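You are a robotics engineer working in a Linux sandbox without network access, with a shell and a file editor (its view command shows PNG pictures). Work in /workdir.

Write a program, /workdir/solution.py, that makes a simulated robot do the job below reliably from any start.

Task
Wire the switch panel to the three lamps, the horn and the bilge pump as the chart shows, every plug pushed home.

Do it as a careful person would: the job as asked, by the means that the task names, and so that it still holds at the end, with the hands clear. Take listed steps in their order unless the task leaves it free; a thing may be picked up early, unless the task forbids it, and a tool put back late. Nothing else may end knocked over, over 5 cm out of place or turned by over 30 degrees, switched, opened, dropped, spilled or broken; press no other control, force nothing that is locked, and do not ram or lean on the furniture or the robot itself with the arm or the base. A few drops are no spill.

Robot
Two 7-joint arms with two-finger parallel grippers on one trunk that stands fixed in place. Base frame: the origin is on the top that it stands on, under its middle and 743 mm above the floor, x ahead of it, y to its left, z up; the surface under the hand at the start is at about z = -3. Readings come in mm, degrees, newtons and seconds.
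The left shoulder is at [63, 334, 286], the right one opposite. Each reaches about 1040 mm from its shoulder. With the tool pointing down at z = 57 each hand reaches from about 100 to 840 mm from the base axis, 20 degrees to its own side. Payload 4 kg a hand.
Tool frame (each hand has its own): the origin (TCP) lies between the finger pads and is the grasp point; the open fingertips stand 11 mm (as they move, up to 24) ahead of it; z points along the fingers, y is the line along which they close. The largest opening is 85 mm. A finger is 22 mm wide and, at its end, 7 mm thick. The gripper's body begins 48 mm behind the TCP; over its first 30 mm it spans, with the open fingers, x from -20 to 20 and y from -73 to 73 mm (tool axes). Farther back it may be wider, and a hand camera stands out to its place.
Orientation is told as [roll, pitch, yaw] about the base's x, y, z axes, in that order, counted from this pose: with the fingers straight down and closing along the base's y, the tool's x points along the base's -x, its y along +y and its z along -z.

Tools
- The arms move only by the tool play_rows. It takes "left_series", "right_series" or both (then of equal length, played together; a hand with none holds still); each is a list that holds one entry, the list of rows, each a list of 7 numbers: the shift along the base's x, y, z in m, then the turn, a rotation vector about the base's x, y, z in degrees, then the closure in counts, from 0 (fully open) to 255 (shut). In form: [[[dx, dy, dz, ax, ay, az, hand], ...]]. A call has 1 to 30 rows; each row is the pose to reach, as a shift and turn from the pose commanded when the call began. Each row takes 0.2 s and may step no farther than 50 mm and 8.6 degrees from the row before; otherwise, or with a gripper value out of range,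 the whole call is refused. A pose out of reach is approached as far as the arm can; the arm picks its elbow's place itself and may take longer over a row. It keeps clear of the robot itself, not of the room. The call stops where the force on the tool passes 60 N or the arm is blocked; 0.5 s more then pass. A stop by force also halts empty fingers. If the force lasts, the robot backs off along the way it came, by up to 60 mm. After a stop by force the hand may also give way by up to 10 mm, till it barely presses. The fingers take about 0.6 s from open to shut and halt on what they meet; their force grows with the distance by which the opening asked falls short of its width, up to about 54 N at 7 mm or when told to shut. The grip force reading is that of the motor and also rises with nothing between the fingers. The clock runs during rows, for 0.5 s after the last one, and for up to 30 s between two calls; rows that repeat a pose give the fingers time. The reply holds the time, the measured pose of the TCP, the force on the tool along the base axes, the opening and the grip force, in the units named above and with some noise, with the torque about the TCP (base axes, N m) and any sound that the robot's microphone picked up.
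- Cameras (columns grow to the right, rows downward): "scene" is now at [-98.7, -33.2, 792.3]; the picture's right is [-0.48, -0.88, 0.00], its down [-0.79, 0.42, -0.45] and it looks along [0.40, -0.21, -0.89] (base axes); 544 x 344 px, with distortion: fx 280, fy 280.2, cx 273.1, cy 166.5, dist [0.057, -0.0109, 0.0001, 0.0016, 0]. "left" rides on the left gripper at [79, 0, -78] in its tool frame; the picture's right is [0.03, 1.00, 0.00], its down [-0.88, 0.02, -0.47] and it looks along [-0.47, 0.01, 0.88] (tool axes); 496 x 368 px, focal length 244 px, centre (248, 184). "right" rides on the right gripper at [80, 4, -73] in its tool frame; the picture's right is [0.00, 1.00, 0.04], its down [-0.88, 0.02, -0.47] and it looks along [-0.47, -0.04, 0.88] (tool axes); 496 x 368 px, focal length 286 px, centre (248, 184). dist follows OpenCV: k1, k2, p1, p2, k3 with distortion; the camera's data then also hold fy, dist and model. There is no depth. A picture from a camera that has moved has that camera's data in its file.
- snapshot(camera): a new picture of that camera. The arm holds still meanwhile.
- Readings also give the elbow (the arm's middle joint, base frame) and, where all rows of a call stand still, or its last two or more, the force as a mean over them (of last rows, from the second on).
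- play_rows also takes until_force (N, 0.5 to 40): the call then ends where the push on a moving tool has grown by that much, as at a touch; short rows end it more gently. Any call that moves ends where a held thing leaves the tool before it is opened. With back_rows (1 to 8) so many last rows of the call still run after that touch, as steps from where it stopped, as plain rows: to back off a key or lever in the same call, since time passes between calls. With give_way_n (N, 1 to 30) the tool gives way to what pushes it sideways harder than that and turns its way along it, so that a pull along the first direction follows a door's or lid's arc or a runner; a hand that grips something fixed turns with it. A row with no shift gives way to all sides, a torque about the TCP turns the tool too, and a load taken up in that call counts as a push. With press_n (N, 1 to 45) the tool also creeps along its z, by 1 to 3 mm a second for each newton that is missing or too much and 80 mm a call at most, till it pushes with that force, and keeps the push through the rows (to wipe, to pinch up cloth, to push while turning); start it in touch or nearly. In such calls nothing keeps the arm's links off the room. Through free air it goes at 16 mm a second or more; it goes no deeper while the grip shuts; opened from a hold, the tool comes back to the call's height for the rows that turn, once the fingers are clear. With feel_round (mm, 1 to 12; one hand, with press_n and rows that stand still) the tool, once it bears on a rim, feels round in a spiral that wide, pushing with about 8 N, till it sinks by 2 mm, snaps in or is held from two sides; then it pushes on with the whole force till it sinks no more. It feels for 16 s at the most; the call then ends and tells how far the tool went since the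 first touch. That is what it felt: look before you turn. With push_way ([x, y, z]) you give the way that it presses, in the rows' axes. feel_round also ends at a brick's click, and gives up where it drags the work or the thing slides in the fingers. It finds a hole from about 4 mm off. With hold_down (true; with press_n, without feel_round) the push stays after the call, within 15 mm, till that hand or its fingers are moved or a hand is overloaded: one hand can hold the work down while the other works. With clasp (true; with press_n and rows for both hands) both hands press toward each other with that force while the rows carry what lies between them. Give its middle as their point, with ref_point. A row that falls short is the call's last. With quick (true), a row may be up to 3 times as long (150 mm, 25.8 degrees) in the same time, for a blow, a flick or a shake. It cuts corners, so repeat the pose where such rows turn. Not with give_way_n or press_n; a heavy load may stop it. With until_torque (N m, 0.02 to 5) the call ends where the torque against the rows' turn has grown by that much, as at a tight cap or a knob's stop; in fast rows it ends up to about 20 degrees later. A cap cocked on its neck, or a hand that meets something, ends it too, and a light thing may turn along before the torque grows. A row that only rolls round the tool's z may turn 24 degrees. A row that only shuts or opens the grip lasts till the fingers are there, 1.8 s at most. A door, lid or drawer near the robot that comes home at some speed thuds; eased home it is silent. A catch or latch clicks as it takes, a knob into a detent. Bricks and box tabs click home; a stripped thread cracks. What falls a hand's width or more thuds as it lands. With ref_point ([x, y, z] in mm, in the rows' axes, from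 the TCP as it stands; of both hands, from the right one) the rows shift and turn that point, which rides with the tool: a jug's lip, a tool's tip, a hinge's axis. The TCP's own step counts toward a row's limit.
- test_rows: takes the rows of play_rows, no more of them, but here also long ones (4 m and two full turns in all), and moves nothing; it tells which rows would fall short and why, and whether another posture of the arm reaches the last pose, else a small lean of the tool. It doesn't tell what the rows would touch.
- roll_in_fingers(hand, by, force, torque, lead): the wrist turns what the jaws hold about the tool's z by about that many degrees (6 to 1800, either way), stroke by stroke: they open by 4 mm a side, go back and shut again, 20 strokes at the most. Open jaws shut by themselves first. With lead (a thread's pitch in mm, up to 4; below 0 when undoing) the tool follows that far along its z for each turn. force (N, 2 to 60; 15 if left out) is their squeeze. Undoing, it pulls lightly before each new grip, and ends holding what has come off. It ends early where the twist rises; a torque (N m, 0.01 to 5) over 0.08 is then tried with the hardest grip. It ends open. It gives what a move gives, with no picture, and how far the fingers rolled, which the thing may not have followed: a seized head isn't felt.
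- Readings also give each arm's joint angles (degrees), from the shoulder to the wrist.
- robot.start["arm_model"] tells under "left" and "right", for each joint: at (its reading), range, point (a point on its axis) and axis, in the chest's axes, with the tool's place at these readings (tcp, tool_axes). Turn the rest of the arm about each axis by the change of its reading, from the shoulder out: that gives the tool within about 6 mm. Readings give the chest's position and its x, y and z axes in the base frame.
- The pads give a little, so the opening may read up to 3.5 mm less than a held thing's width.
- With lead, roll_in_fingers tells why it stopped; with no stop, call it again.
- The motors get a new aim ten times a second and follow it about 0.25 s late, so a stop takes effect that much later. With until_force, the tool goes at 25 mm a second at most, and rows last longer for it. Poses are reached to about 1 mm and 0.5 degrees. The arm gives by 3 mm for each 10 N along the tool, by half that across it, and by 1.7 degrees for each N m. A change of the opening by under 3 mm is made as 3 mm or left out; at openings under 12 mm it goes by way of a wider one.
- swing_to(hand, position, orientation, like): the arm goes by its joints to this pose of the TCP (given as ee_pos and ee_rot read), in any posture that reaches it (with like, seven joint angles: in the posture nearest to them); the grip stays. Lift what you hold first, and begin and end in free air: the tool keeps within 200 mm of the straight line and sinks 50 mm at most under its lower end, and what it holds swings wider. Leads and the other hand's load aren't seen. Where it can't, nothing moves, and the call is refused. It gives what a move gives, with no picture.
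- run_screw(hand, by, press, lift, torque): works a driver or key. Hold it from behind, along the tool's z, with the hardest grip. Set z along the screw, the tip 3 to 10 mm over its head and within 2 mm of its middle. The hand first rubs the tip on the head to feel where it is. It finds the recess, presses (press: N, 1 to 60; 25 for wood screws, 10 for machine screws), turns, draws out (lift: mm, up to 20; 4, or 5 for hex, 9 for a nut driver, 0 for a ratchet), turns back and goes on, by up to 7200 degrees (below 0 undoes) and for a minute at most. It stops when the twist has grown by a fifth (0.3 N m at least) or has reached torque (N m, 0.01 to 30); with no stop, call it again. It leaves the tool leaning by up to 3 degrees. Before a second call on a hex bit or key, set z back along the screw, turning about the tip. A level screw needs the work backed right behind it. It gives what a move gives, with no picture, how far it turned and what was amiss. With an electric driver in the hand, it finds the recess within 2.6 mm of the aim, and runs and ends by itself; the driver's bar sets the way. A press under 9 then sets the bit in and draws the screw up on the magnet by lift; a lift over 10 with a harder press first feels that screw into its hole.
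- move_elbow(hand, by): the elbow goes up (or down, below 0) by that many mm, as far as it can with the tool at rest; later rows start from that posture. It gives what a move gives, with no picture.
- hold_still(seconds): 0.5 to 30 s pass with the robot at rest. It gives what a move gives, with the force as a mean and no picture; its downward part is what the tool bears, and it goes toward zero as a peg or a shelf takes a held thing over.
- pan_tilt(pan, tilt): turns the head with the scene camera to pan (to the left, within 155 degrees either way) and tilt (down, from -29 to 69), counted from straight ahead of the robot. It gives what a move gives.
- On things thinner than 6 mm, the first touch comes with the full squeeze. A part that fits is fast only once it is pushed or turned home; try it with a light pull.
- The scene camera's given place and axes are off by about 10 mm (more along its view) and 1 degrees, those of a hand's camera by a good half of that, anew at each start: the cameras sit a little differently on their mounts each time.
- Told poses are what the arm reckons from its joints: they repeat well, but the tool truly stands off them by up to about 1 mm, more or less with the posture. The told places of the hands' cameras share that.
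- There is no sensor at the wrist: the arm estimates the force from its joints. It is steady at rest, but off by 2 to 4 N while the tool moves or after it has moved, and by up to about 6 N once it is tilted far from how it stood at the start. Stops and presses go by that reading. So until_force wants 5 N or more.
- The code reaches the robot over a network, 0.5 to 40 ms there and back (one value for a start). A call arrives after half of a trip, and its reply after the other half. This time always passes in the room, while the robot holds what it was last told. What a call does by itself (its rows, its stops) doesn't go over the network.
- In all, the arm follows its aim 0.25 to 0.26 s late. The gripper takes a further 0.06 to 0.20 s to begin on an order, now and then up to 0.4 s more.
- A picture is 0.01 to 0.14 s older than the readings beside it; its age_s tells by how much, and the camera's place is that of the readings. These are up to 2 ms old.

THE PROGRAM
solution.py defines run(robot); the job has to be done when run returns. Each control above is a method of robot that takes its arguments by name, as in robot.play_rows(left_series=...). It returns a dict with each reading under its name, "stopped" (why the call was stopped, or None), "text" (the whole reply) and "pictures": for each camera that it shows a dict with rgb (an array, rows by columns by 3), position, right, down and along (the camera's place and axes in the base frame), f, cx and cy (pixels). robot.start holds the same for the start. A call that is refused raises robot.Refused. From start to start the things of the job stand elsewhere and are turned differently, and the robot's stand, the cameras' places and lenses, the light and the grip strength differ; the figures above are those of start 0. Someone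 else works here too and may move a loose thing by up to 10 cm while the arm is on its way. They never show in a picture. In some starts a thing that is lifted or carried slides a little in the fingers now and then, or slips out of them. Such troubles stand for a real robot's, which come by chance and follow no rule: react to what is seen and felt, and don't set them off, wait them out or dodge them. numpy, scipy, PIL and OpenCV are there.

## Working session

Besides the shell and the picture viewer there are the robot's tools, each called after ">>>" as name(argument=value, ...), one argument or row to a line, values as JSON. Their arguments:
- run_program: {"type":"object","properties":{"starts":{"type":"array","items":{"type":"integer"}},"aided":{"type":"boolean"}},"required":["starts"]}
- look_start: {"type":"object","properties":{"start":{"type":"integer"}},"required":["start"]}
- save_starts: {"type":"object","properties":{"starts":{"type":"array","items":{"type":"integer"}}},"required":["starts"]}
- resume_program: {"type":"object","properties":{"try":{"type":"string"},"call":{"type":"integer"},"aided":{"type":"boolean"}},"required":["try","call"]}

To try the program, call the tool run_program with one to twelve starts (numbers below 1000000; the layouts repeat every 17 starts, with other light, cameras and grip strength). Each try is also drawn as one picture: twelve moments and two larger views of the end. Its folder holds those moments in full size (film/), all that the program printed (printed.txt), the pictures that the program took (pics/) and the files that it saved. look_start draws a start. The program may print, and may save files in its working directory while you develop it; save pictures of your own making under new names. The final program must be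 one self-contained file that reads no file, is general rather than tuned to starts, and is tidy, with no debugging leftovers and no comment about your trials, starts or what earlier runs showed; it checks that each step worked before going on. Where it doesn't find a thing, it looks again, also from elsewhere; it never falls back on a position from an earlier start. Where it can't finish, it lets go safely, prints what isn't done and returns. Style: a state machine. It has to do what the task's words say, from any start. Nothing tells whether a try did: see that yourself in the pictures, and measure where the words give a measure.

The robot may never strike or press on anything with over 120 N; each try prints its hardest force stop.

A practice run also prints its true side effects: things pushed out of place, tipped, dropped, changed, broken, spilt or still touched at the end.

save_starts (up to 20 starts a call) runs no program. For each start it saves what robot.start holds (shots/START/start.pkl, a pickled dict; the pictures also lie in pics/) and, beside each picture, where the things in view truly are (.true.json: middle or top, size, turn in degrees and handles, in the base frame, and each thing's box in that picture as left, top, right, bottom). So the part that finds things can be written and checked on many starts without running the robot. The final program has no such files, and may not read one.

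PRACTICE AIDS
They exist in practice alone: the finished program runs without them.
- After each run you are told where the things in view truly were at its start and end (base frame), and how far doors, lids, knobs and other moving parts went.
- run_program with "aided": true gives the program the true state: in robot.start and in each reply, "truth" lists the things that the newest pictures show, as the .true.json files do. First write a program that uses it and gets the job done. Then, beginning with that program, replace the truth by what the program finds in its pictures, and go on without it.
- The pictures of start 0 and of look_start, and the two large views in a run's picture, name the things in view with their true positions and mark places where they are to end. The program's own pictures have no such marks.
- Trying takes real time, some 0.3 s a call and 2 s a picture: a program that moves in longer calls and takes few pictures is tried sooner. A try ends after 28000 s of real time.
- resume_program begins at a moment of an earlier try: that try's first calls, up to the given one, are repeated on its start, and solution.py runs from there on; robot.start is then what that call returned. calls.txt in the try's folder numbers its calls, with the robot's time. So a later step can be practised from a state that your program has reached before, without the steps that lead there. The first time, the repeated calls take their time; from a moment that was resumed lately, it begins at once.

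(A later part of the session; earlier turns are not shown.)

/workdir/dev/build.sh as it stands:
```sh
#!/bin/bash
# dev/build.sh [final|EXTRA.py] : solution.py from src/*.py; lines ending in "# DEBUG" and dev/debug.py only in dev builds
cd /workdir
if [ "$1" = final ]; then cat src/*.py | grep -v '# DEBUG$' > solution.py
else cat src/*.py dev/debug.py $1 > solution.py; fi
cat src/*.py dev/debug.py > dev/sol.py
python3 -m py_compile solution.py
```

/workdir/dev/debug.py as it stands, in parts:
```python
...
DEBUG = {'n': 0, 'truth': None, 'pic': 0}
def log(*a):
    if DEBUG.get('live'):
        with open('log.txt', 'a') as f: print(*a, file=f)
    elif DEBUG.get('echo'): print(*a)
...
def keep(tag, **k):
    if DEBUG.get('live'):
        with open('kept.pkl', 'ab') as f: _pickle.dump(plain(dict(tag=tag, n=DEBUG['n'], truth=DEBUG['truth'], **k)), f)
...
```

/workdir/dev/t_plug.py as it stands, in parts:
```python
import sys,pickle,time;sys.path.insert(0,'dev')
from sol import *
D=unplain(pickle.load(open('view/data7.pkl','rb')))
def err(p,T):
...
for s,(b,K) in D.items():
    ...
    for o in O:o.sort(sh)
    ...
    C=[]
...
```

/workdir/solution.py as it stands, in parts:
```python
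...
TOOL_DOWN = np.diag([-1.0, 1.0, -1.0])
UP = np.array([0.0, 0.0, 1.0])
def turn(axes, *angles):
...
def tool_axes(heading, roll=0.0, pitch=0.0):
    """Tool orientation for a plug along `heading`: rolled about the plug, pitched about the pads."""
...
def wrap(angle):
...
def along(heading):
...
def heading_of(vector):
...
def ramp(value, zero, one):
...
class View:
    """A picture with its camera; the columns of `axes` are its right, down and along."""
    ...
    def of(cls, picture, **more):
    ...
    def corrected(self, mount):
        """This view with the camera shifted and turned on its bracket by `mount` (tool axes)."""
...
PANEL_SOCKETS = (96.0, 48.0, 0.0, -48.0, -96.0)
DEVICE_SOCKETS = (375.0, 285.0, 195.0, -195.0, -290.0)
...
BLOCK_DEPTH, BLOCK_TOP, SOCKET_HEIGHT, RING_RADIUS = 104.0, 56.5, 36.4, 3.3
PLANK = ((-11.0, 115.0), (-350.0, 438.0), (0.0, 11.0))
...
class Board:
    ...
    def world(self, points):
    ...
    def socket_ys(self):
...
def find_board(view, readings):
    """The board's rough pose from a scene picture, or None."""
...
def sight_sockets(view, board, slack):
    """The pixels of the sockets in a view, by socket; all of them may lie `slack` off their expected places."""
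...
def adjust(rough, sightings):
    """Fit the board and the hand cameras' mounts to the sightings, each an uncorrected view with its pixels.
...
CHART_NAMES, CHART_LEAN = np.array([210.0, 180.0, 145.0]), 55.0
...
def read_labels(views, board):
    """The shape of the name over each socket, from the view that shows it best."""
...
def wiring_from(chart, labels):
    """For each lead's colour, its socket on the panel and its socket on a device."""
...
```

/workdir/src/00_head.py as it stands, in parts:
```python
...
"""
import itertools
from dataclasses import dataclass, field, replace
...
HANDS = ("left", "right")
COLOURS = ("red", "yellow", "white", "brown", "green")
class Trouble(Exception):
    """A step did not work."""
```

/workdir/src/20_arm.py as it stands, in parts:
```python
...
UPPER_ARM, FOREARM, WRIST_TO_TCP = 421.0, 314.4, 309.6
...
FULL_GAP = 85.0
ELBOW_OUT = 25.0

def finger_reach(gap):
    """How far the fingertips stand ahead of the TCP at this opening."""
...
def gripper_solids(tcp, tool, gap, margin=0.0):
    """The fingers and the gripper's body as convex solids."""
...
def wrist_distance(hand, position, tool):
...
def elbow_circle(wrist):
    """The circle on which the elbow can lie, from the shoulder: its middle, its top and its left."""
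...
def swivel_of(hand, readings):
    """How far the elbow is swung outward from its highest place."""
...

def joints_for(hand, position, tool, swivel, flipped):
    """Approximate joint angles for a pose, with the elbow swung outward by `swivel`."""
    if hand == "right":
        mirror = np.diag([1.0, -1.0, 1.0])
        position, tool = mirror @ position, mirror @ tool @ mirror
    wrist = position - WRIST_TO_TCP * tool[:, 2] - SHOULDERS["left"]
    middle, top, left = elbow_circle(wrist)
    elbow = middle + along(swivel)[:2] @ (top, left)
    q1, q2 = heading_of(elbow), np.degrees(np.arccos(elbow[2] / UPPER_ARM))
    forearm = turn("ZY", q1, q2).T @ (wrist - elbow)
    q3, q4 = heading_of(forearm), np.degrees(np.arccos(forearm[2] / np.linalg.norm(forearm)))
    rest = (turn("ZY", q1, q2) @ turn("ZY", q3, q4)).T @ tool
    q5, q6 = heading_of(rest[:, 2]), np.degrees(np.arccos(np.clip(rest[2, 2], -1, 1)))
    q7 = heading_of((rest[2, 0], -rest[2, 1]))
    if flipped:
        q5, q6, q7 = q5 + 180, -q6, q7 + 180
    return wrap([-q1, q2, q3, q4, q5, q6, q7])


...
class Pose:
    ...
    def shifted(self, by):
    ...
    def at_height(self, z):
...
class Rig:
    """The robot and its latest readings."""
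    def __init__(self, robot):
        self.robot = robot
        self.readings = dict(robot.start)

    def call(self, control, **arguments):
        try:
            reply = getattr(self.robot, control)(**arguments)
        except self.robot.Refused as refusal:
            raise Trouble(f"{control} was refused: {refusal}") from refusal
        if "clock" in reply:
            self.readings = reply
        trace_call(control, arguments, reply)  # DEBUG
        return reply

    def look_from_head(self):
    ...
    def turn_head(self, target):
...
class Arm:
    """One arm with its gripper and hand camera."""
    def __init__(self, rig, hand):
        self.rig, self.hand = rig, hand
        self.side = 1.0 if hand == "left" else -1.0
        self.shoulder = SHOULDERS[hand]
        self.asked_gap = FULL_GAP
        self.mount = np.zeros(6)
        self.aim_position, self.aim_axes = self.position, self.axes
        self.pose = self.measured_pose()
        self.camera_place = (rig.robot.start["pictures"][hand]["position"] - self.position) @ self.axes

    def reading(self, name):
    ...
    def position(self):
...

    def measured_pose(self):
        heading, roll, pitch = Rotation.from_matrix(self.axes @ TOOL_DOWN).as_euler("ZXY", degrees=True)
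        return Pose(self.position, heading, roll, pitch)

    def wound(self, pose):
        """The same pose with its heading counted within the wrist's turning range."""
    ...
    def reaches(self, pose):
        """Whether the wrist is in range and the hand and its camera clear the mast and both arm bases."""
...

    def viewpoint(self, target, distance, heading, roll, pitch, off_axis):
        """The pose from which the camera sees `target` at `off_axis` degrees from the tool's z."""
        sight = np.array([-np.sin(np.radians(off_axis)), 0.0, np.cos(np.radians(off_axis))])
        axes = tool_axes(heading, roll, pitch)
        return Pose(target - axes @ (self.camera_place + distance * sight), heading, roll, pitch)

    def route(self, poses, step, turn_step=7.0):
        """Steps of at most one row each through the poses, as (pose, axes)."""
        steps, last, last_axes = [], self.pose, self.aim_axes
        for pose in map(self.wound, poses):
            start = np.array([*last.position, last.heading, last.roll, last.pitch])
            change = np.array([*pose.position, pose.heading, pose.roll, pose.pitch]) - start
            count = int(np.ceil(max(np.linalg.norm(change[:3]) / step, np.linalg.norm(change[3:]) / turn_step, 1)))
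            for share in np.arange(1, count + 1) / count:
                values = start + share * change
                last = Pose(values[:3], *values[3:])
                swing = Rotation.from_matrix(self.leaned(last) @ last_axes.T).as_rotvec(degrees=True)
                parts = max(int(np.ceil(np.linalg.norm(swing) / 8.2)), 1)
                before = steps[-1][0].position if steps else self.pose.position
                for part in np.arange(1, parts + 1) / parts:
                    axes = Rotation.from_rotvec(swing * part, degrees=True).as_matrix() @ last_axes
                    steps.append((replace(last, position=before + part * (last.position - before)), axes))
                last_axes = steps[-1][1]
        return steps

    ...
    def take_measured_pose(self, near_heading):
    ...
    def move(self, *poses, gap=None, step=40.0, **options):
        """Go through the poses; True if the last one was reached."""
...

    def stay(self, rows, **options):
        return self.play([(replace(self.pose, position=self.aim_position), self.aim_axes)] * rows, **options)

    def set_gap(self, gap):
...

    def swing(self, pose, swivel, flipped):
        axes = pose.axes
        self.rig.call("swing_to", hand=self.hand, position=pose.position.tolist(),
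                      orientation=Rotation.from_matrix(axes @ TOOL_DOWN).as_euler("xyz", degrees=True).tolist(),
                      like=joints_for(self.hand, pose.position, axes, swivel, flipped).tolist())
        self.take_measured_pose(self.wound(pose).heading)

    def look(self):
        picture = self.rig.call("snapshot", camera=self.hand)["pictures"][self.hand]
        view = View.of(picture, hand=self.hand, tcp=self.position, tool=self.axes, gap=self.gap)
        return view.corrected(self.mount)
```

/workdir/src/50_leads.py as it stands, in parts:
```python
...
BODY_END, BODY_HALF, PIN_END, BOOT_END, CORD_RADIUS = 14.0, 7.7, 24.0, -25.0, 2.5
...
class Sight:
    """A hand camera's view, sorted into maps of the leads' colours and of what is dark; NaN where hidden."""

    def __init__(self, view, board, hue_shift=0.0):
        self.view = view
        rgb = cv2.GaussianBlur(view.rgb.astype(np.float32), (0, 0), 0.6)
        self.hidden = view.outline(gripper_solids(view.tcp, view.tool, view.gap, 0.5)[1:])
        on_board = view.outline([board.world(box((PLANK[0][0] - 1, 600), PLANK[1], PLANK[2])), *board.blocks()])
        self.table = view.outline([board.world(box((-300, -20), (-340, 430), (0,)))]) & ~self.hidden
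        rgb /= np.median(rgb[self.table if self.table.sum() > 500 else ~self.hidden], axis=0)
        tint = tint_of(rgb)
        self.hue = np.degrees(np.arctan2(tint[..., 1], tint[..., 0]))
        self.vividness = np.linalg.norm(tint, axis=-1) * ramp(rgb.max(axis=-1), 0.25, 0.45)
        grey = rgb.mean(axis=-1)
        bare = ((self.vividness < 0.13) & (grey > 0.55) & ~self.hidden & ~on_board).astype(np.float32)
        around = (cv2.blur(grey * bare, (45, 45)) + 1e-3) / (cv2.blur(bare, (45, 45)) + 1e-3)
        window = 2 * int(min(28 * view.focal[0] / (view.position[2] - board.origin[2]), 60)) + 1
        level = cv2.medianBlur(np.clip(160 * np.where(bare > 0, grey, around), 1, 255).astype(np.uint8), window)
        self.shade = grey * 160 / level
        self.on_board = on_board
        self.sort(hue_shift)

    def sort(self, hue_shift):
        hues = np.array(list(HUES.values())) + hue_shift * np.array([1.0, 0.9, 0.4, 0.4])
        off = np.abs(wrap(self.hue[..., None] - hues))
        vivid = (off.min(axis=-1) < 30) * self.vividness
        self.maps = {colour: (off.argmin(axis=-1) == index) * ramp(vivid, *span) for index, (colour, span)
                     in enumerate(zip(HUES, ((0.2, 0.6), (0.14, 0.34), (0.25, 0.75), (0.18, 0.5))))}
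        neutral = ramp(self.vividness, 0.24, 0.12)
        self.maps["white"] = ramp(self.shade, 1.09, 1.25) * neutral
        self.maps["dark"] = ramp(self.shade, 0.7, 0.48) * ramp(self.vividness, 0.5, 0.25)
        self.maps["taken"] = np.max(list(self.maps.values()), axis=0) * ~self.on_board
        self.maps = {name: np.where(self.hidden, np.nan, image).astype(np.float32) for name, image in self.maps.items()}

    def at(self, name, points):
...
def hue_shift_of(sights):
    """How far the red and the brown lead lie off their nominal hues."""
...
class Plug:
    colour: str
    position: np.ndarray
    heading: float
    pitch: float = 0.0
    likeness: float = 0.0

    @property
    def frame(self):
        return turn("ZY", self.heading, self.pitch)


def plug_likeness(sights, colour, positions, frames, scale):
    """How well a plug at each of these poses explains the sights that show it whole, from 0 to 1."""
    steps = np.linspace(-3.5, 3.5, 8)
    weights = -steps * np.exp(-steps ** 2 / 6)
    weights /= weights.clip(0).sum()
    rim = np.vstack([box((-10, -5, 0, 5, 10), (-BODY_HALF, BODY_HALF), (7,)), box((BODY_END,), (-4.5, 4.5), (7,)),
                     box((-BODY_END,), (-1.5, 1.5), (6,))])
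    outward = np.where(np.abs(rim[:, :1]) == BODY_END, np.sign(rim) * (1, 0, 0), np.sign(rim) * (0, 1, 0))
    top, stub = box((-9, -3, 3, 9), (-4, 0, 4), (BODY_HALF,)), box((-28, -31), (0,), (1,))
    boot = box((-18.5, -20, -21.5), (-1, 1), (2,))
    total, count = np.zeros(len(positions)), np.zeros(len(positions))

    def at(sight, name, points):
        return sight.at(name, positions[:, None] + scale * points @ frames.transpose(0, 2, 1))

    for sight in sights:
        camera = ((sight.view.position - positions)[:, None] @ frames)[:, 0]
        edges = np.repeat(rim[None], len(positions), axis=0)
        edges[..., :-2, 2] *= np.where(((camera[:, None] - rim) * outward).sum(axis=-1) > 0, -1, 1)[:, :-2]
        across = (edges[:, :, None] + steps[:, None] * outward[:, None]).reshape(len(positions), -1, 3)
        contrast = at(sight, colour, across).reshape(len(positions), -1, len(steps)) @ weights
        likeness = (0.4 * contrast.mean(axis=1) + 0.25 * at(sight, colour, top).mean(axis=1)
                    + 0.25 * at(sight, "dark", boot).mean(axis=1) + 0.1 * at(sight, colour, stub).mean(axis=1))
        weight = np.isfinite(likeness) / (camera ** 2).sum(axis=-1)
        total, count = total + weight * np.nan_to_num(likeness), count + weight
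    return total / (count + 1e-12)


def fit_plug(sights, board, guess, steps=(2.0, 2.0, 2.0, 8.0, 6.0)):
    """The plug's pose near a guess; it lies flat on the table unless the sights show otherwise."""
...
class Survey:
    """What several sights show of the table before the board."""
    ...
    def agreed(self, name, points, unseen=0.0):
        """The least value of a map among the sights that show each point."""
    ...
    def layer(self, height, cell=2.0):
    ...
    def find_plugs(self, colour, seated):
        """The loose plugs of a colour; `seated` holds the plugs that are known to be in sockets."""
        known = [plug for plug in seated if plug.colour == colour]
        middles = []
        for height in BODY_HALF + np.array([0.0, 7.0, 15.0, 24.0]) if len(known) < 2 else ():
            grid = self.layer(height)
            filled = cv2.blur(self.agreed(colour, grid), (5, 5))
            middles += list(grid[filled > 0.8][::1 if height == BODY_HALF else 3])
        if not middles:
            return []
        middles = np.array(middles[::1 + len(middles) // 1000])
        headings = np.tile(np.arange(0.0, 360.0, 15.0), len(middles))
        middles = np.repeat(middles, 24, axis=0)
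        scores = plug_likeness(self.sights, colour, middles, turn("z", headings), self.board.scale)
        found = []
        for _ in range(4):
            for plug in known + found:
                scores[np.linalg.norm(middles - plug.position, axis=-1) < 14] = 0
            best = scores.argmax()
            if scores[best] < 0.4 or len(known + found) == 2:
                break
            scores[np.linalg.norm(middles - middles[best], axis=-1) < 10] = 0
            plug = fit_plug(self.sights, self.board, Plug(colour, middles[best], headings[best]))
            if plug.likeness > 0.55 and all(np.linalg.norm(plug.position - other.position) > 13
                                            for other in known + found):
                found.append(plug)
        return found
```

```bash
cd /workdir && python3 - <<'E'
p='src/50_leads.py';s=open(p).read()
s=s.replace("""turn("z", headings), self.board.scale)
""","""turn("z", headings), self.board.scale)
        scores -= 0.08 * (self.board.local(middles)[:, 2] > BODY_HALF + 1)
""")
s=s.replace("""            plug = fit_plug(self.sights, self.board, Plug(colour, middles[best], headings[best]))
""","""            plug = max((fit_plug(self.sights, self.board, Plug(colour, middles[best], headings[best] + about))
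                        for about in (0, 180)), key=lambda fit: fit.likeness)
""")
s=s.replace("def __init__(self, view, board, hue_shift=0.0):","def __init__(self, view, board, hue_shift=0.0, hidden_value=np.nan):")
s=s.replace("        self.view = view\n","        self.view, self.hidden_value = view, hidden_value\n")
s=s.replace("""        self.maps = {name: np.where(self.hidden, np.nan, image).astype(np.float32) for name, image in self.maps.items()}""","""        self.maps = {name: np.where(self.hidden, self.hidden_value, image).astype(np.float32)
                     for name, image in self.maps.items()}""")
s=s.replace('''def plug_likeness(''','''def seat(board, colour, socket):
    """A plug as it stands when it is home in this socket."""
    return Plug(colour, board.sockets()[socket] - BODY_END * board.scale * along(board.heading), board.heading)


def plug_likeness(''')
open(p,'w').write(s)

p='src/20_arm.py';s=open(p).read()
s=s.replace("ELBOW_OUT = 25.0","ELBOW_OUT = 55.0")
a=s.index("    def viewpoint(");b=s.index("    def route(")
s=s[:a]+'''    def viewpoint(self, target, distance, heading, roll, pitch, off_axis):
        """A pose within reach, near these angles, whose camera sees `target` at `off_axis` from the tool's z."""
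        sight = self.camera_place + distance * turn("y", -off_axis)[:, 2]
        changes = itertools.product((0, -20, 20, -40, 40), range(-42, 43, 6), range(-20, 21, 10))
        for change in sorted(changes, key=lambda change: np.linalg.norm(change)):
            angles = np.add((heading, roll, pitch), change)
            pose = Pose(target - tool_axes(*angles) @ sight, *angles)
            if self.reaches(pose):
                return pose
        raise Trouble(f"the {self.hand} hand cannot look at that place")

'''+s[b:]
s=s.replace('''    def stay(self''','''    def go(self, *poses, **options):
        if not self.move(*poses, **options):
            raise Trouble(f"the {self.hand} hand did not get there")

    def travel(self, pose, floor, gap=None):
        """Go to a pose through free air, no lower than `floor` on the way across."""
        self.mind_elbow()
        way = [end.at_height(floor) for end in (self.pose, pose) if end.position[2] < floor]
        self.go(*way, pose, gap=gap)

    def mind_elbow(self):
        """Keep the elbow swung out, where all joints of the flipped wrist are far from their ends."""
        swivel = swivel_of(self.hand, self.rig.readings)
        if self.flipped and abs(swivel - ELBOW_OUT) > 16:
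            _, top, _ = elbow_circle(self.position - WRIST_TO_TCP * self.axes[:, 2] - self.shoulder)
            by = top[2] * (along(ELBOW_OUT)[0] - along(swivel)[0])
            if abs(by) > 15 and swivel > 0:
                self.rig.call("move_elbow", hand=self.hand, by=float(by))

    def stay(self''')
a=s.index("    def swing(");b=s.index("    def look(self)")
s=s[:a]+'''    def swing(self, pose):
        """Go to a pose with the wrist flipped, so that it turns freely either way about plugs that point outward."""
        axes = pose.axes
        self.rig.call("swing_to", hand=self.hand, position=pose.position.tolist(),
                      orientation=Rotation.from_matrix(axes @ TOOL_DOWN).as_euler("xyz", degrees=True).tolist(),
                      like=joints_for(self.hand, pose.position, axes).tolist())
        self.take_measured_pose(self.wound(pose).heading)

'''+s[b:]
s=s.replace('''def joints_for(hand, position, tool, swivel, flipped):
    """Approximate joint angles for a pose, with the elbow swung outward by `swivel`."""''','''def joints_for(hand, position, tool):
    """Approximate joint angles for a pose, with the elbow swung out and the wrist flipped."""''')
s=s.replace("along(swivel)[:2] @ (top, left)","along(ELBOW_OUT)[:2] @ (top, left)")
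s=s.replace('''    if flipped:
        q5, q6, q7 = q5 + 180, -q6, q7 + 180
    return wrap([-q1, q2, q3, q4, q5, q6, q7])''','''    return wrap([-q1, q2, q3, q4, q5 + 180, -q6, q7 + 180])''')
s=s.replace('''    def measured_pose(self):''','''    @property
    def flipped(self):
        return self.reading("joint angles")[5] < 0

    def measured_pose(self):''')
s=s.replace('''        view = View.of(picture, hand=self.hand, tcp=self.position, tool=self.axes, gap=self.gap)
        return view.corrected(self.mount)''','''        return View.of(picture, hand=self.hand, tcp=self.position, tool=self.axes, gap=self.gap)''')
s=s.replace("        self.mount = np.zeros(6)\n","")
s=s.replace('''        self.readings = dict(robot.start)
''','''        self.readings = dict(robot.start)
        self.sounds = ""
''')
s=s.replace('''            self.readings = reply
''','''            self.readings = reply
        self.sounds += str(reply.get("heard", ""))
''')
open(p,'w').write(s)
E
cat > src/60_plan.py <<'E'


# ---------------------------------------------------------------------------- planning

CORD_LENGTH = 330.0
GRIP_DEPTH, HOVER = 18.5, 58.0
# Places of the fingers along a plug: those that leave its front free to go home, and those that only move it.
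FIRM_OFFSETS, LOOSE_OFFSETS = (-4.0, 0.0, -8.0, -12.0), (-4.0, 2.0, 8.0, 14.0, -10.0, -15.0, -19.0)
LEANS = sorted(itertools.product(range(-32, 33, 4), (0, -5, 5, -10, 10, -20, 20, -30, 30)),
               key=lambda lean: np.hypot(1.5 * lean[0], lean[1]))


@dataclass
class Grip:
    """A way to take a plug, or a piece of cord given in the form of a plug."""
    arm: Arm
    plug: Plug
    pose: Pose
    gap: float
    cost: float
    width: float
    covered: bool = False


@dataclass
class Move:
    """What to do next: a grip, and the socket to take the plug to or else the place to leave it at."""
    cost: float
    grip: Grip
    socket: int = None
    place: Plug = None


def gripper_points(pose, gap):
    """Points along the edges of the gripper's solids."""
    solids = np.array(gripper_solids(pose.position, pose.axes, gap))
    shares = np.linspace(0, 1, 8)[:, None, None, None]
    return np.vstack([solids[0], (solids[1:, :4] * shares + solids[1:, 4:] * (1 - shares)).reshape(-1, 3)])


def meets_board(board, pose, gap, filled=()):
    """Whether the gripper would touch the board or the plugs in the `filled` sockets."""
    x, y, z = board.local(gripper_points(pose, gap)).T
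    steps = ((PLANK[0][0] - 1.5, PLANK[2][1] + 2), (-1.5, BLOCK_TOP * board.scale + 3), (36, 122))
    beside = (y > PLANK[1][0]) & (y < PLANK[1][1])
    at_plug = (np.abs(y[:, None] - board.socket_ys()[list(filled)]) < 14).any(axis=1)
    return any((beside & (x > front) & (z < top)).any() for front, top in steps) or (
        at_plug & (x > -42) & (z < SOCKET_HEIGHT + 12)).any()


def carrying(plug, hold, roll, pitch):
    """The tool's pose that puts a held plug here; `hold` is the plug's middle in the tool frame."""
    return Pose(plug.position - tool_axes(plug.heading, roll, pitch) @ hold, plug.heading, roll, pitch)


def roll_at(arm, board, plug, hold, pitch):
    """The least roll with which the arm brings a held plug to this place, or None."""
    for roll in sorted(range(-48, 49, 3), key=abs):
        pose = carrying(plug, hold, roll, pitch)
        if all(arm.reaches(pose.shifted(by * along(plug.heading))) for by in (6, -22)):
            return None if meets_board(board, pose, 26.0) else roll
    return None


class Planner:
    """Chooses the next move from a survey."""

    def __init__(self, survey, arms, wiring, filled, failures):
        self.survey, self.board, self.arms = survey, survey.board, arms
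        self.wiring, self.filled, self.failures = wiring, filled, failures

    def wired_cord(self, colour):
        """About where a lead's cord lies once both its plugs are home, in the board's plane."""
        ends = self.board.socket_ys()[list(self.wiring[colour])]
        half, angles = np.ptp(ends) / 2, np.linspace(0, np.pi, 60)
        sag = np.sqrt(max(2 * (CORD_LENGTH / np.pi) ** 2 - half ** 2, 0))
        return np.column_stack([-40 - sag * np.sin(angles), ends.mean() + half * np.cos(angles)])

    def cord_points(self, colour):
        points = [grid[self.survey.agreed(colour, grid) > 0.6] for grid in map(self.survey.layer, (CORD_RADIUS, 8))]
        points = np.vstack(points)
        return points[self.board.local(points)[:, 0] < PLANK[0][0] - 8]

    def obstacles(self, plug, width):
        """Taken points about a plug or a piece of cord, without its own, and whether another lead covers its front."""
        local = np.moveaxis(np.mgrid[3:49:5, -36:34:1.5, -33:34:1.5], 0, -1)[..., (1, 2, 0)]
        points = np.append(plug.position[:2], self.board.origin[2]) + local @ turn("z", plug.heading).T
        taken = self.survey.agreed("taken", points) > 0.6
        foreign = taken & np.any([self.survey.agreed(other, points) > 0.6
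                                  for other in COLOURS if other != plug.colour], axis=0)
        inside = (np.abs(local[..., 1]) < width / 2) & (points[..., 2] < plug.position[2] + width / 2)
        own = (np.abs(local[..., 1]) < width / 2 + 3.5) & (inside | ~foreign)
        return points[taken & ~own], (foreign & ~own & (np.abs(local[..., 1]) < 8) & (abs(local[..., 0] - 12) < 12)).sum() > 3

    def placement(self, arm, plug, width, offsets, lean, obstacles):
        """The best grip with the tool at this lean, or None where the fingers find no room."""
        points, covered = obstacles
        roll, pitch = lean[0], lean[1] + plug.pitch
        axes, grips = tool_axes(plug.heading, roll, pitch), []
        for offset, left, right in itertools.product(offsets, (7.0, 4.5, 2.5), (7.0, 4.5, 2.5)):
            gap = width + left + right
            middle = plug.position + offset * plug.frame[:, 0] + (left - right) / 2 * axes[:, 1]
            corner = np.abs(axes[2, :2]) @ (11, gap / 2 + 7)
            room = middle[2] - self.board.origin[2] - corner - (1.8 if width > 10 else 0.8)
            depth = max(GRIP_DEPTH, finger_reach(width) - room / -axes[2, 2])
            tcp = middle - depth * axes[:, 2]
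            x, y, z = ((points - tcp) @ axes).T
            above = finger_reach(gap) - z
            distance = np.maximum(np.abs(x) - 11, np.abs(y) - gap / 2 - 7 - 0.12 * above)[above > -3]
            clearance = distance.min(initial=8.0)
            if clearance > 0 and depth < finger_reach(width) + (2 if width > 10 else -0.5):
                cost = (1.2 / (clearance + 1) + 0.8 / left + 0.8 / right + abs(offset - offsets[0]) / 20
                        + np.hypot(1.5 * lean[0], lean[1]) / 25 + self.past_failures(arm, tcp)
                        + wrist_distance(arm.hand, tcp, axes) / 2000)
                grips.append(Grip(arm, plug, Pose(tcp, plug.heading, roll, pitch), gap, cost, width, covered))
        return next((grip for grip in sorted(grips, key=lambda grip: grip.cost)
                     if not meets_board(self.board, grip.pose, grip.gap, self.filled) and arm.reaches(grip.pose)), None)

    def past_failures(self, arm, position):
        distances = [(np.linalg.norm(position - place), hand) for hand, place in self.failures]
        return sum((1.5 * (distance < 5) + (distance < 30)) * (1 if hand == arm.hand else 0.6)
                   for distance, hand in distances)

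    def best_grip(self, arm, plug, width, offsets, obstacles, suits=lambda pitch: True):
        """The grip with the least lean that the arm reaches and whose pitch suits what is to follow."""
        def free(lean):
            poses = [carrying(plug, (offset, 0, GRIP_DEPTH + 2), *lean) for offset in (min(offsets), max(offsets))]
            return any(arm.reaches(pose) and not meets_board(self.board, pose, width + 5) for pose in poses)

        leans = (lean for lean in LEANS if suits(lean[1]) and free(lean))
        grips = (self.placement(arm, plug, width, offsets, lean, obstacles) for lean in itertools.islice(leans, 3))
        return min(filter(None, grips), key=lambda grip: grip.cost, default=None)

    def blockers(self, socket, plug):
        """The other loose plugs that lie under a socket's plug."""
        place = (-25, self.board.socket_ys()[socket])
        return [other for other in self.survey.plugs
                if other is not plug and (np.abs(self.board.local(other.position)[:2] - place) < (40, 34)).all()]

    def order_cost(self, plug, socket):
        """How much it hinders the rest of the job to take this plug to this socket now."""
        ys = self.board.socket_ys()
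        twin = sum(self.wiring[plug.colour]) - socket
        cost = 8.0 * len(self.blockers(socket, plug))
        if twin in self.filled:
            return cost - 5
        cord, y = self.wired_cord(plug.colour), self.board.local(plug.position)[1]
        for other in self.survey.plugs:
            place = self.board.local(other.position)[:2]
            if other.colour != plug.colour:
                cost += 1.5 * ramp(np.linalg.norm(cord - place, axis=1).min(), 40, 15)
            elif other is not plug:
                ahead = plug.frame[:, 0] + other.frame[:, 0] + 0.5 * along(self.board.heading)
                on_the_left = np.cross(ahead, plug.position - other.position)[2]
                cost += 2.0 * ramp(on_the_left * np.sign(ys[socket] - ys[twin]), 20, -20)
                cost += 2.0 * ramp((ys[socket] - place[1]) * np.sign(ys[socket] - ys[twin]), 40, -20)
        hindering = [other for other in self.blockers(twin, plug) if other.colour != plug.colour]
        return cost + 3.0 * len(hindering) + abs(ys[socket] - y) / 1000

    def wiring_moves(self, plug, obstacles):
        width, hold = 2 * BODY_HALF * self.board.scale, (FIRM_OFFSETS[0], 0, GRIP_DEPTH)
        for socket, arm in itertools.product(set(self.wiring[plug.colour]) - set(self.filled), self.arms):
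            target = seat(self.board, plug.colour, socket)
            rolls = functools.cache(functools.partial(roll_at, arm, self.board, target, hold))
            grip = self.best_grip(arm, plug, width, FIRM_OFFSETS, obstacles, lambda pitch: rolls(pitch) is not None)
            if grip and not grip.covered and abs(grip.pose.roll) <= 16:
                roll = rolls(round(grip.pose.pitch - plug.pitch))
                yield Move(grip.cost + abs(roll) / 25 + self.order_cost(plug, socket), grip, socket)

    def free_place(self, grip):
        """A place near by where the gripped plug can be left and taken again with ease."""
        plug, cell = grip.plug, 2.0
        grid = self.survey.layer(5.0, cell)
        taken = np.max([self.survey.agreed("taken", grid + z * UP, 1.0) for z in (-2, 5, 15, 25)], axis=0) > 0.6
        way = np.linalg.norm((grid - plug.position)[..., :2], axis=-1)
        taken &= ~((way < 45) & (np.abs((grid - plug.position) @ plug.frame[:, 1]) < 11))
        costs = 6 * ramp(ndimage.distance_transform_edt(~taken) * cell, 38, 12) + way / 90 + 4 * (way < 35)
        flat = self.board.local(grid)[..., :2]
        costs += 8 * ramp(flat[..., 0], -85, -55) + 2 * ramp(flat[..., 0], -200, -300)
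        for colour, sockets in self.wiring.items():
            home = [socket for socket in sockets if socket in self.filled]
            if colour != plug.colour:
                costs += (0.5 + len(home)) * ramp(cKDTree(self.wired_cord(colour)).query(flat)[0], 45, 15)
            elif home:
                reach = np.linalg.norm(flat - (-40, self.board.socket_ys()[home[0]]), axis=-1)
                costs += 8 * ramp(reach, CORD_LENGTH - 110, CORD_LENGTH - 50)
        heading = self.board.heading + float(np.clip(wrap(plug.heading - self.board.heading), -45, 45))
        hold = (plug.position - grip.pose.position) @ grip.pose.axes
        places = grid[::4, ::4].reshape(-1, 3)[np.argsort(costs[::4, ::4], axis=None)]
        places = (Plug(plug.colour, place + (BODY_HALF * self.board.scale - 5) * UP, heading) for place in places)
        return next((place for place in places
                     if grip.arm.reaches(carrying(place, hold, 0, grip.pose.pitch - plug.pitch))
                     and grip.arm.reaches(carrying(place, hold, 0, 0))), None)

    def shifting_moves(self, plug, obstacles, cost):
        for arm in self.arms:
            grip = self.best_grip(arm, plug, 2 * BODY_HALF * self.board.scale, LOOSE_OFFSETS, obstacles)
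            place = grip and self.free_place(grip)
            if place:
                yield Move(cost + 0.5 * grip.cost, grip, place=place)

    def tugging_moves(self, colour, plug, cost):
        """Moves that draw a plug out by its cord, where it is hemmed in or, with no plug given, unseen."""
        points = self.cord_points(colour)
        ends = [other for other in self.survey.plugs if other.colour == colour]
        ends += [seat(self.board, colour, socket) for socket in self.wiring[colour] if socket in self.filled]
        for end in ends:
            points = points[np.linalg.norm((points - end.position)[:, :2], axis=1) > (28 if end is plug else 45)]
        boot = plug and plug.position + (BOOT_END - 15) * plug.frame[:, 0]
        remoteness = np.linalg.norm(points - boot, axis=1) if plug else -self.board.local(points)[:, 0]
        tried = []
        for index in np.argsort(remoteness):
            if len(tried) == 16:
                break
            if any(np.linalg.norm(points[index] - place) < 14 for place in tried):
                continue
            tried.append(points[index])
            near = points[np.linalg.norm(points - points[index], axis=1) < 14]
            middle = near.mean(axis=0)
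            if len(near) < 8 or np.linalg.norm((middle - points[index])[:2]) > 4:
                continue
            line = np.linalg.svd((near - middle)[:, :2])[2][0]
            heading = self.board.heading + float(wrap(2 * (heading_of(line) - self.board.heading))) / 2
            piece = Plug(colour, np.append(middle[:2], self.board.origin[2] + CORD_RADIUS), heading)
            pull = self.board.world((-230, np.clip(self.board.local(middle)[1], -150, 250), 0)) - piece.position
            pull = pull / np.linalg.norm(pull) - (2 * along(plug.heading) if plug else 0)
            place = replace(piece, position=piece.position + 65 * along(heading_of(pull)))
            obstacles = self.obstacles(piece, 2 * CORD_RADIUS + 2)[0], False
            for arm in self.arms:
                grip = self.best_grip(arm, piece, 2 * CORD_RADIUS + 2, (0.0,), obstacles)
                if grip:
                    yield Move(cost + grip.cost + remoteness[index] / 60, grip, place=place)

    def next_move(self, active):
        """The cheapest move; changing from the `active` arm costs a little."""
        moves, stuck = [], []
        obstacles = {id(plug): self.obstacles(plug, 2 * BODY_HALF * self.board.scale) for plug in self.survey.plugs}
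        for plug in self.survey.plugs:
            direct = list(self.wiring_moves(plug, obstacles[id(plug)]))
            begun = any(socket in self.filled for socket in self.wiring[plug.colour])
            moves += direct
            if min((move.grip.cost for move in direct), default=np.inf) > 3:
                stuck.append((plug, -1.5 if begun else 5.0))
            elif begun:
                stuck += [(other, -1.5) for other in self.blockers(direct[0].socket, plug)]
        for plug, cost in stuck:
            if cost < min((move.cost for move in moves), default=np.inf):
                moves += self.shifting_moves(plug, obstacles[id(plug)], cost)
            if cost + 2 < min((move.cost for move in moves), default=np.inf):
                moves += self.tugging_moves(plug.colour, plug, cost + 1.5)
        for colour, sockets in self.wiring.items():
            known = sum(plug.colour == colour for plug in self.survey.plugs) + len(set(sockets) & set(self.filled))
            if known < 2 and min((move.cost for move in moves), default=np.inf) > 6:
                moves += self.tugging_moves(colour, None, 6.0)
        log_moves(self, moves)  # DEBUG
        return min(moves, key=lambda move: move.cost + 0.15 * (move.grip.arm is not active), default=None)
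E
cat > src/70_job.py <<'E'


# ---------------------------------------------------------------------------- the job

MOST_SETBACKS, MOST_SURVEYS = 25, 60
TRAVEL_HEIGHT, CARRY_HEIGHT, STAND_OFF = 115.0, 66.0, 17.0
# Views of the panel that fix the board and a hand's camera: heading from the board's, roll, pitch, distance.
PANEL_VIEWS = ((0, 0, -15, 195), (35, 0, -15, 190), (-35, 0, -15, 190), (0, -25, -15, 195), (0, 25, -15, 195),
               (0, 0, -30, 230))


class State(enum.Enum):
    LOCATE = enum.auto()
    CALIBRATE = enum.auto()
    READ_CHART = enum.auto()
    SURVEY = enum.auto()
    GRASP = enum.auto()
    CARRY = enum.auto()
    INSERT = enum.auto()
    RELEASE = enum.auto()
    LAY_DOWN = enum.auto()
    RECOVER = enum.auto()
    FINISH = enum.auto()
    END = enum.auto()


class Job:
    """The state machine: each state's method does its step, checks it and returns the next state."""

    def __init__(self, robot):
        self.rig = Rig(robot)
        self.arms = [Arm(self.rig, hand) for hand in HANDS]
        self.workers, self.arm = [], None
        self.board, self.mounts, self.wiring = None, None, None
        self.hue_shifts = dict.fromkeys(HANDS, 0.0)
        self.socket_views = []
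        self.filled = {}
        self.failures = []
        self.planner, self.move, self.hold = None, None, None
        self.setbacks = self.surveys = 0

    def run(self):
        state = State.LOCATE
        while state is not State.END:
            log(state.name)  # DEBUG
            try:
                state = getattr(self, state.name.lower())()
            except Trouble as trouble:
                print(f"{state.name.lower()}: {trouble}")
                log('TROUBLE', trouble)  # DEBUG
                self.setbacks += 1
                if state is State.FINISH:
                    state = State.END
                else:
                    state = State.RECOVER if self.setbacks <= MOST_SETBACKS else State.FINISH
        self.report()

    def report(self):
        unwired = [colour for colour in COLOURS if list(self.filled.values()).count(colour) < 2]
        print(f"Not done: the {', '.join(unwired)} lead." if unwired else "All five leads are wired.")

    # ---- helpers

    def height(self, above_table):
        return self.board.origin[2] + above_table

    def parking(self, arm):
        bearing, distance, height = (35, 340, 350) if arm in self.workers else (-12, 300, 430)
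        return Pose(arm.shoulder * (1, 1, 0) + distance * along(bearing * arm.side) + height * UP, 0.0)

    def take_turn(self, arm):
        """Give the table to this arm, parking the other one."""
        if self.arm not in (None, arm):
            self.arm.travel(self.parking(self.arm), self.height(220))
        self.arm = arm

    def view_of(self, target, distance, heading, roll, pitch, off_axis):
        """A picture of a place in the board frame, from the hand whose turn it is."""
        pose = self.arm.viewpoint(self.board.world(target), distance, self.board.heading + heading, roll, pitch,
                                  off_axis)
        far = np.linalg.norm(pose.position - self.arm.position) > 120
        self.arm.travel(pose, self.height(160 if far else 0), FULL_GAP)
        return self.arm.look()

    def sight(self, view, **options):
        return Sight(view.corrected(self.mounts[view.hand]), self.board, self.hue_shifts[view.hand], **options)

    def look_over_table(self):
        places = [(-210, 5), (-40, 25), (130, 5), (300, 25)]
        if self.board.local(self.arm.position)[1] > 45:
            places.reverse()
        aside = 25 * (self.surveys % 3 - 1)
        sights = [self.sight(self.view_of((-150, y + aside, 0), 350, 0, 0, pitch, 17)) for y, pitch in places]
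        self.hue_shifts[self.arm.hand] = hue_shift_of(sights)
        for sight in sights:
            sight.sort(self.hue_shifts[self.arm.hand])
        return sights

    def standing_out(self, sights, socket, colour):
        """How far a plug is seen to stand out of its socket; infinite if it is not there."""
        home = seat(self.board, colour, socket)
        plug = fit_plug(sights, self.board, home, (2.0, 0, 0, 0, 0))
        log(' seated', socket, colour, round(plug.likeness, 2), round((home.position - plug.position) @ home.frame[:, 0], 1))  # DEBUG
        return (home.position - plug.position) @ home.frame[:, 0] if plug.likeness > 0.35 else np.inf

    def holding(self):
        return self.hold is not None and self.arm.gap > self.move.grip.width / 3

    def pose_for(self, plug, roll=0.0):
        grip = self.move.grip
        return carrying(plug, self.hold, roll, grip.pose.pitch - grip.plug.pitch)

    def draw_along(self, *poses):
        """Carry what is held through the poses, gently; False if its cord holds it back."""
        arrived = all(self.arm.move(pose, step=20.0, until_force=10) for pose in poses)
        if not self.holding():
            raise Trouble(f"the {self.move.grip.plug.colour} lead slipped out of the fingers")
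        return arrived

    def let_go(self):
        """Open the fingers a little and draw them up out of the leads."""
        self.hold = None
        self.arm.set_gap(max(self.arm.gap + 9, 14))
        self.arm.go(self.arm.pose.shifted(-HOVER * self.arm.axes[:, 2]), step=15.0)

    # ---- states

    def locate(self):
        """Find the board from the head, and put the arms that can work at it into their working posture."""
        for target in (None, (450, 0, 0), (400, -250, 0), (400, 250, 0), (650, -50, 0)):
            if target:
                self.rig.turn_head(np.array(target, float))
            self.board = find_board(self.rig.look_from_head(), self.rig.readings)
            if self.board:
                break
        else:
            for arm in self.arms:
                arm.go(self.parking(arm))
            raise Trouble("the board is not in view")
        self.workers = [arm for arm in self.arms if self.board.local(arm.shoulder)[0] < 0]
        for arm in sorted(self.arms, key=lambda arm: -arm.side * arm.position[1]):
            if arm in self.workers and not arm.flipped:
                arm.swing(self.parking(arm))
            arm.travel(self.parking(arm), self.height(220))
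        self.arm = None
        self.rig.turn_head(self.board.world((0, 45, 0)))
        self.board = replace(find_board(self.rig.look_from_head(), self.rig.readings) or self.board, scale=1.0)
        return State.CALIBRATE

    def calibrate(self):
        """Measure the sockets and the hand cameras' mounts from several views of the sockets."""
        rough, sightings = self.board, []
        mounts = dict.fromkeys(HANDS, np.zeros(6))
        for arm in self.workers:
            self.take_turn(arm)
            devices = [y for y in (np.mean(DEVICE_SOCKETS[:3]), np.mean(DEVICE_SOCKETS[3:]))
                       if len(self.workers) == 1 or y * arm.side > 0]
            for y, (heading, roll, pitch, distance) in [(0, view) for view in PANEL_VIEWS] + [
                    (y, (0, 0, -15, 215)) for y in devices]:
                view = self.view_of((0, y, SOCKET_HEIGHT), distance, heading, roll, pitch, 32)
                pixels = sight_sockets(view.corrected(mounts[arm.hand]), self.board, 22 if sightings else 60)
                keep('socket', view=view, board=self.board); log(' sockets', list(pixels))  # DEBUG
                if not sightings and not set(range(len(PANEL_SOCKETS))) <= set(pixels):
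                    raise Trouble("the panel's sockets are not where they were expected")
                if pixels:
                    sightings.append((view, pixels))
                    self.board, mounts, miss = adjust(rough, sightings)
            if sum(view.hand == arm.hand for view, _ in sightings) < 4 or miss > 1.0:
                raise Trouble("the views of the sockets do not agree")
        self.mounts = mounts
        self.socket_views = [view.corrected(mounts[view.hand]) for view, _ in sightings]
        log(' board', self.board.origin, self.board.heading, self.board.scale, miss, mounts)  # DEBUG
        return State.READ_CHART

    def read_chart(self):
        """Read which lead joins which two sockets."""
        labels = read_labels(self.socket_views + [sight.view for sight in self.look_over_table()], self.board)
        aside = 60 * ((self.setbacks + 1) % 3 - 1)
        view = self.view_of(CHART_NAMES + (0, aside - 30, 0), 370 + 10 * self.setbacks, 0, 0, -25, 21)
        keep('chart', view=view.corrected(self.mounts[view.hand]), board=self.board)  # DEBUG
        self.wiring = wiring_from(read_chart(view.corrected(self.mounts[view.hand]), self.board), labels)
        log(' wiring', self.wiring, DEBUG['likeness'].max(0).round(2).tolist())  # DEBUG
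        return State.SURVEY

    def survey(self):
        """See which plugs are home and where the others lie, and choose the next move."""
        self.move = None
        self.surveys += 1
        sights = self.look_over_table()
        self.filled = {socket: colour for socket, colour in self.filled.items()
                       if self.standing_out(sights, socket, colour) < 4}
        keep_survey(self, sights)  # DEBUG
        if len(self.filled) == 2 * len(COLOURS) or self.surveys > MOST_SURVEYS:
            return State.FINISH
        seated = [seat(self.board, colour, socket) for socket, colour in self.filled.items()]
        self.planner = Planner(Survey(sights, self.board, seated), self.workers, self.wiring, self.filled,
                               self.failures)
        self.move = self.planner.next_move(self.arm)
        if self.move is None:
            self.take_turn(self.workers[self.surveys % len(self.workers)])
            raise Trouble("no loose plug can be taken")
        log_move(self)  # DEBUG
        return State.GRASP

    def grasp(self):
        """Look again from close above, then take the plug or cord."""
        grip, arm = self.move.grip, self.move.grip.arm
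        self.take_turn(arm)
        arm.travel(grip.pose.shifted(-HOVER * grip.pose.axes[:, 2]), self.height(TRAVEL_HEIGHT), grip.gap)
        sight = self.sight(arm.look(), hidden_value=0.0)
        keep('close', view=sight.view)  # DEBUG
        if grip.width > 10:
            plug = fit_plug([sight] + self.planner.survey.sights, self.board, grip.plug)
            log_fit(self, plug)  # DEBUG
            if plug.likeness < 0.5 or np.linalg.norm(plug.position - grip.plug.position) > 5:
                self.move = None
                raise Trouble(f"the {plug.colour} plug is not where it was seen")
            pose = replace(grip.pose.shifted(plug.position - grip.plug.position), heading=plug.heading,
                           pitch=grip.pose.pitch + plug.pitch - grip.plug.pitch)
            grip = self.move.grip = replace(grip, plug=plug, pose=pose)
        arm.go(grip.pose.shifted(-(HOVER - 8) * grip.pose.axes[:, 2]))
        arm.move(grip.pose, step=5.0, until_force=7)
        if np.linalg.norm(arm.position - grip.pose.position) > 3:
            raise Trouble("the fingers met something on the way down")
        arm.set_gap(0)
        if not -(2.5 if grip.width > 10 else 5) < arm.gap - grip.width < 2:
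            raise Trouble(f"the fingers closed to {arm.gap:.1f} mm, not on the {grip.plug.colour} lead alone")
        self.hold = (grip.plug.position - arm.position) @ arm.axes * (1, 0, 1)
        return State.LAY_DOWN if self.move.socket is None else State.CARRY

    def carry(self):
        """Bring the plug before its socket, over the other leads."""
        home = seat(self.board, self.move.grip.plug.colour, self.move.socket)
        inward, start = along(home.heading), self.arm.pose
        roll = roll_at(self.arm, self.board, home, self.hold, self.pose_for(home).pitch)
        if roll is None:
            raise Trouble("the socket is out of reach with this hold")
        if np.linalg.norm(self.move.grip.plug.position - home.position) < 12:
            return State.INSERT
        before = self.pose_for(home, roll).shifted(-STAND_OFF * inward)
        height = self.height(CARRY_HEIGHT + GRIP_DEPTH)
        back = min(-75 - self.board.local(start.position)[0], 0) * inward
        way = [start.at_height(height), start.at_height(height).shifted(back),
               before.at_height(height).shifted(-45 * inward), before.at_height(height), before]
        if not self.draw_along(*way):
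            raise Trouble("the cord holds the plug back")
        return State.INSERT

    def insert(self):
        """Check how the plug sits in the fingers, find the hole and push the plug home."""
        arm, home = self.arm, seat(self.board, self.move.grip.plug.colour, self.move.socket)
        inward = along(home.heading)

        def way_left():
            return (home.position - arm.position - arm.axes @ self.hold) @ inward

        sight = self.sight(arm.look(), hidden_value=0.0)
        log_held(self, sight)  # DEBUG
        self.rig.sounds = ""
        arm.move(self.pose_for(home, arm.pose.roll), step=2.0, until_force=6)
        for force, spiral in ((28, 4), (40, 8)):
            search = {"feel_round": spiral} if way_left() > PIN_END - BODY_END - 3 else {}
            log(' way left', round(way_left(), 1), search)  # DEBUG
            arm.stay(11, press_n=force, push_way=inward.tolist(), **search)
            arm.take_measured_pose(arm.pose.heading)
            if "snap" in self.rig.sounds:
                break
        log(' way left', round(way_left(), 1), self.rig.sounds)  # DEBUG
        if "snap" not in self.rig.sounds and way_left() > 2:
            raise Trouble(f"the {home.colour} plug did not go home")
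        return State.RELEASE

    def release(self):
        """Let go of the plug and see that it stays home."""
        colour = self.move.grip.plug.colour
        self.let_go()
        sight = self.sight(self.arm.look(), hidden_value=0.0)
        keep('home', view=sight.view)  # DEBUG
        if self.standing_out([sight], self.move.socket, colour) > 3:
            raise Trouble(f"the {colour} plug is not home")
        self.filled[self.move.socket] = colour
        return State.SURVEY

    def lay_down(self):
        """Leave what is held at a free place on the table."""
        grip, start = self.move.grip, self.arm.pose
        place = self.pose_for(self.move.place).shifted(2 * UP)
        if grip.width < 10:
            way = [start.shifted(6 * UP), place.shifted(4 * UP)]
        else:
            way = [start.shifted(2 * UP - 40 * along(grip.plug.heading))] if grip.covered else []
            height = self.height(CARRY_HEIGHT + GRIP_DEPTH)
            way += [(way or [start])[0].at_height(height), place.at_height(height), place]
        self.draw_along(*way)
        self.failures.append((self.arm.hand, grip.pose.position))
        self.let_go()
        return State.SURVEY

    def recover(self):
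        """Free the hand after a setback and take the job up again where it stands."""
        if self.mounts is None:
            return State.LOCATE
        if self.wiring is None:
            return State.READ_CHART
        if self.move and self.holding() and self.move.socket is not None:
            back = min(-50 - self.board.local(self.arm.position)[0], 0) * along(self.board.heading)
            self.move = replace(self.move, socket=None, place=self.planner.free_place(self.move.grip))
            self.arm.move(self.arm.pose.shifted(back), step=5.0, until_force=35)
            if self.move.place and self.holding():
                return State.LAY_DOWN
        if self.move:
            self.failures.append((self.move.grip.arm.hand, self.move.grip.pose.position))
        self.move = None
        if self.arm.asked_gap == 0 or self.arm.position[2] < self.height(70):
            self.let_go()
        return State.SURVEY

    def finish(self):
        """Let go of anything held and take the hands clear."""
        if self.arm:
            if self.arm.asked_gap == 0:
                self.let_go()
            self.take_turn(None)
        return State.END


def run(robot):
    DEBUG['live'] = True  # DEBUG
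    Job(robot).run()
E
sed -i 's/^import itertools/import enum\nimport functools\nimport itertools/' src/00_head.py
cat >> dev/debug.py <<'E'
def _P(b, p): return f"{p.colour[0]}({','.join(str(int(round(x))) for x in b.local(p.position))} h{wrap(p.heading-b.heading):.0f} p{p.pitch:.0f} L{p.likeness:.2f})"
def _true(p):
    T = [t for t in DEBUG['truth'] or [] if t['name'] == p.colour + ' plug']
    if not T: return ''
    t = min(T, key=lambda t: np.linalg.norm(t['centre'] - p.position))
    return f"true-est {(t['centre'] - p.position) @ turn('z', p.heading)} yaw {wrap(t['yaw'] + 90 - p.heading):.0f} tilt {t.get('tilt')}"
def _M(b, m):
    g = m.grip
    return (f"{m.cost:.1f} {g.arm.hand[0]} {_P(b, g.plug)} w{g.width:.0f} a{(g.pose.position + 20 * g.pose.axes[:, 2] - g.plug.position) @ g.plug.frame[:, 0]:.0f} g{g.gap:.0f} r{g.pose.roll:.0f} p{g.pose.pitch:.0f} c{g.cost:.1f}{' cov' * int(g.covered)} -> "
            + (str(m.socket) if m.place is None else _P(b, m.place)))
def log_moves(pl, moves):
    log(' plugs', *[_P(pl.board, p) for p in pl.survey.plugs]); DEBUG['moves'] = moves
def log_move(job): log(' MOVE', _M(job.board, job.move))
def log_fit(job, p): log(' fit', _P(job.board, p), _true(p))
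def log_held(job, sight):
    a = job.arm; p = Plug(job.move.grip.plug.colour, a.position + a.axes @ job.hold, job.board.heading)
    f = fit_plug([sight], job.board, p, (2.0, 0, 0, 0, 0))
    log(' held', job.hold, 'seen dx %.1f L%.2f' % ((f.position - p.position) @ p.frame[:, 0], f.likeness), _true(p))
    keep('held', view=sight.view, plug=p, board=job.board, shift=job.hue_shifts[a.hand])
def keep_survey(job, sights):
    keep('survey', views=[s.view for s in sights], board=job.board, shift=job.hue_shifts[job.arm.hand], filled=job.filled, wiring=job.wiring, failures=job.failures,
         workers=[a.hand for a in job.workers], mounts=job.mounts, hand=job.arm.hand)
E
dev/build.sh; python3 dev/t_plug.py | grep -v close; wc -l solution.py
```

```text
3 9 1.6s min [-1.1 -0.7 -0.4 -2.  -1.5  8.1] max [1.  0.4 0.1 0.  0.  8.7]
4 10 1.5s min [-1.6 -0.8  0.6 -1.   0.   7.9] max [0.8 0.8 0.9 1.  0.  9.1]
5 10 1.5s min [-0.9  0.2 -0.3 -1.  -2.2  8.3] max [1.1 1.7 0.9 1.  0.  9. ]
6 9 1.5s min [-1.9 -1.1 -0.2 -3.  -1.5  8.2] max [0.2 0.8 0.  1.  0.8 9.3]
8 10 1.6s min [-1.1 -0.5  0.1 -3.   0.   8.2] max [1.2 1.5 0.3 1.  0.  8.9]
10 10 1.6s min [-6.1 -1.2 -0.5 -3.  -3.   8.6] max [-0.6  0.3 13.2  1.   0.   9.2]
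14 10 1.7s min [-2.   0.2 -1.8 -2.  -4.5  8.1] max [1.2 1.2 0.7 2.  0.8 9. ]
1003 10 1.5s min [-1.8 -1.1 -0.5 -2.  -1.5  8. ] max [  0.9   0.6   0.5 174.    0.    9. ]
1545 solution.py
```

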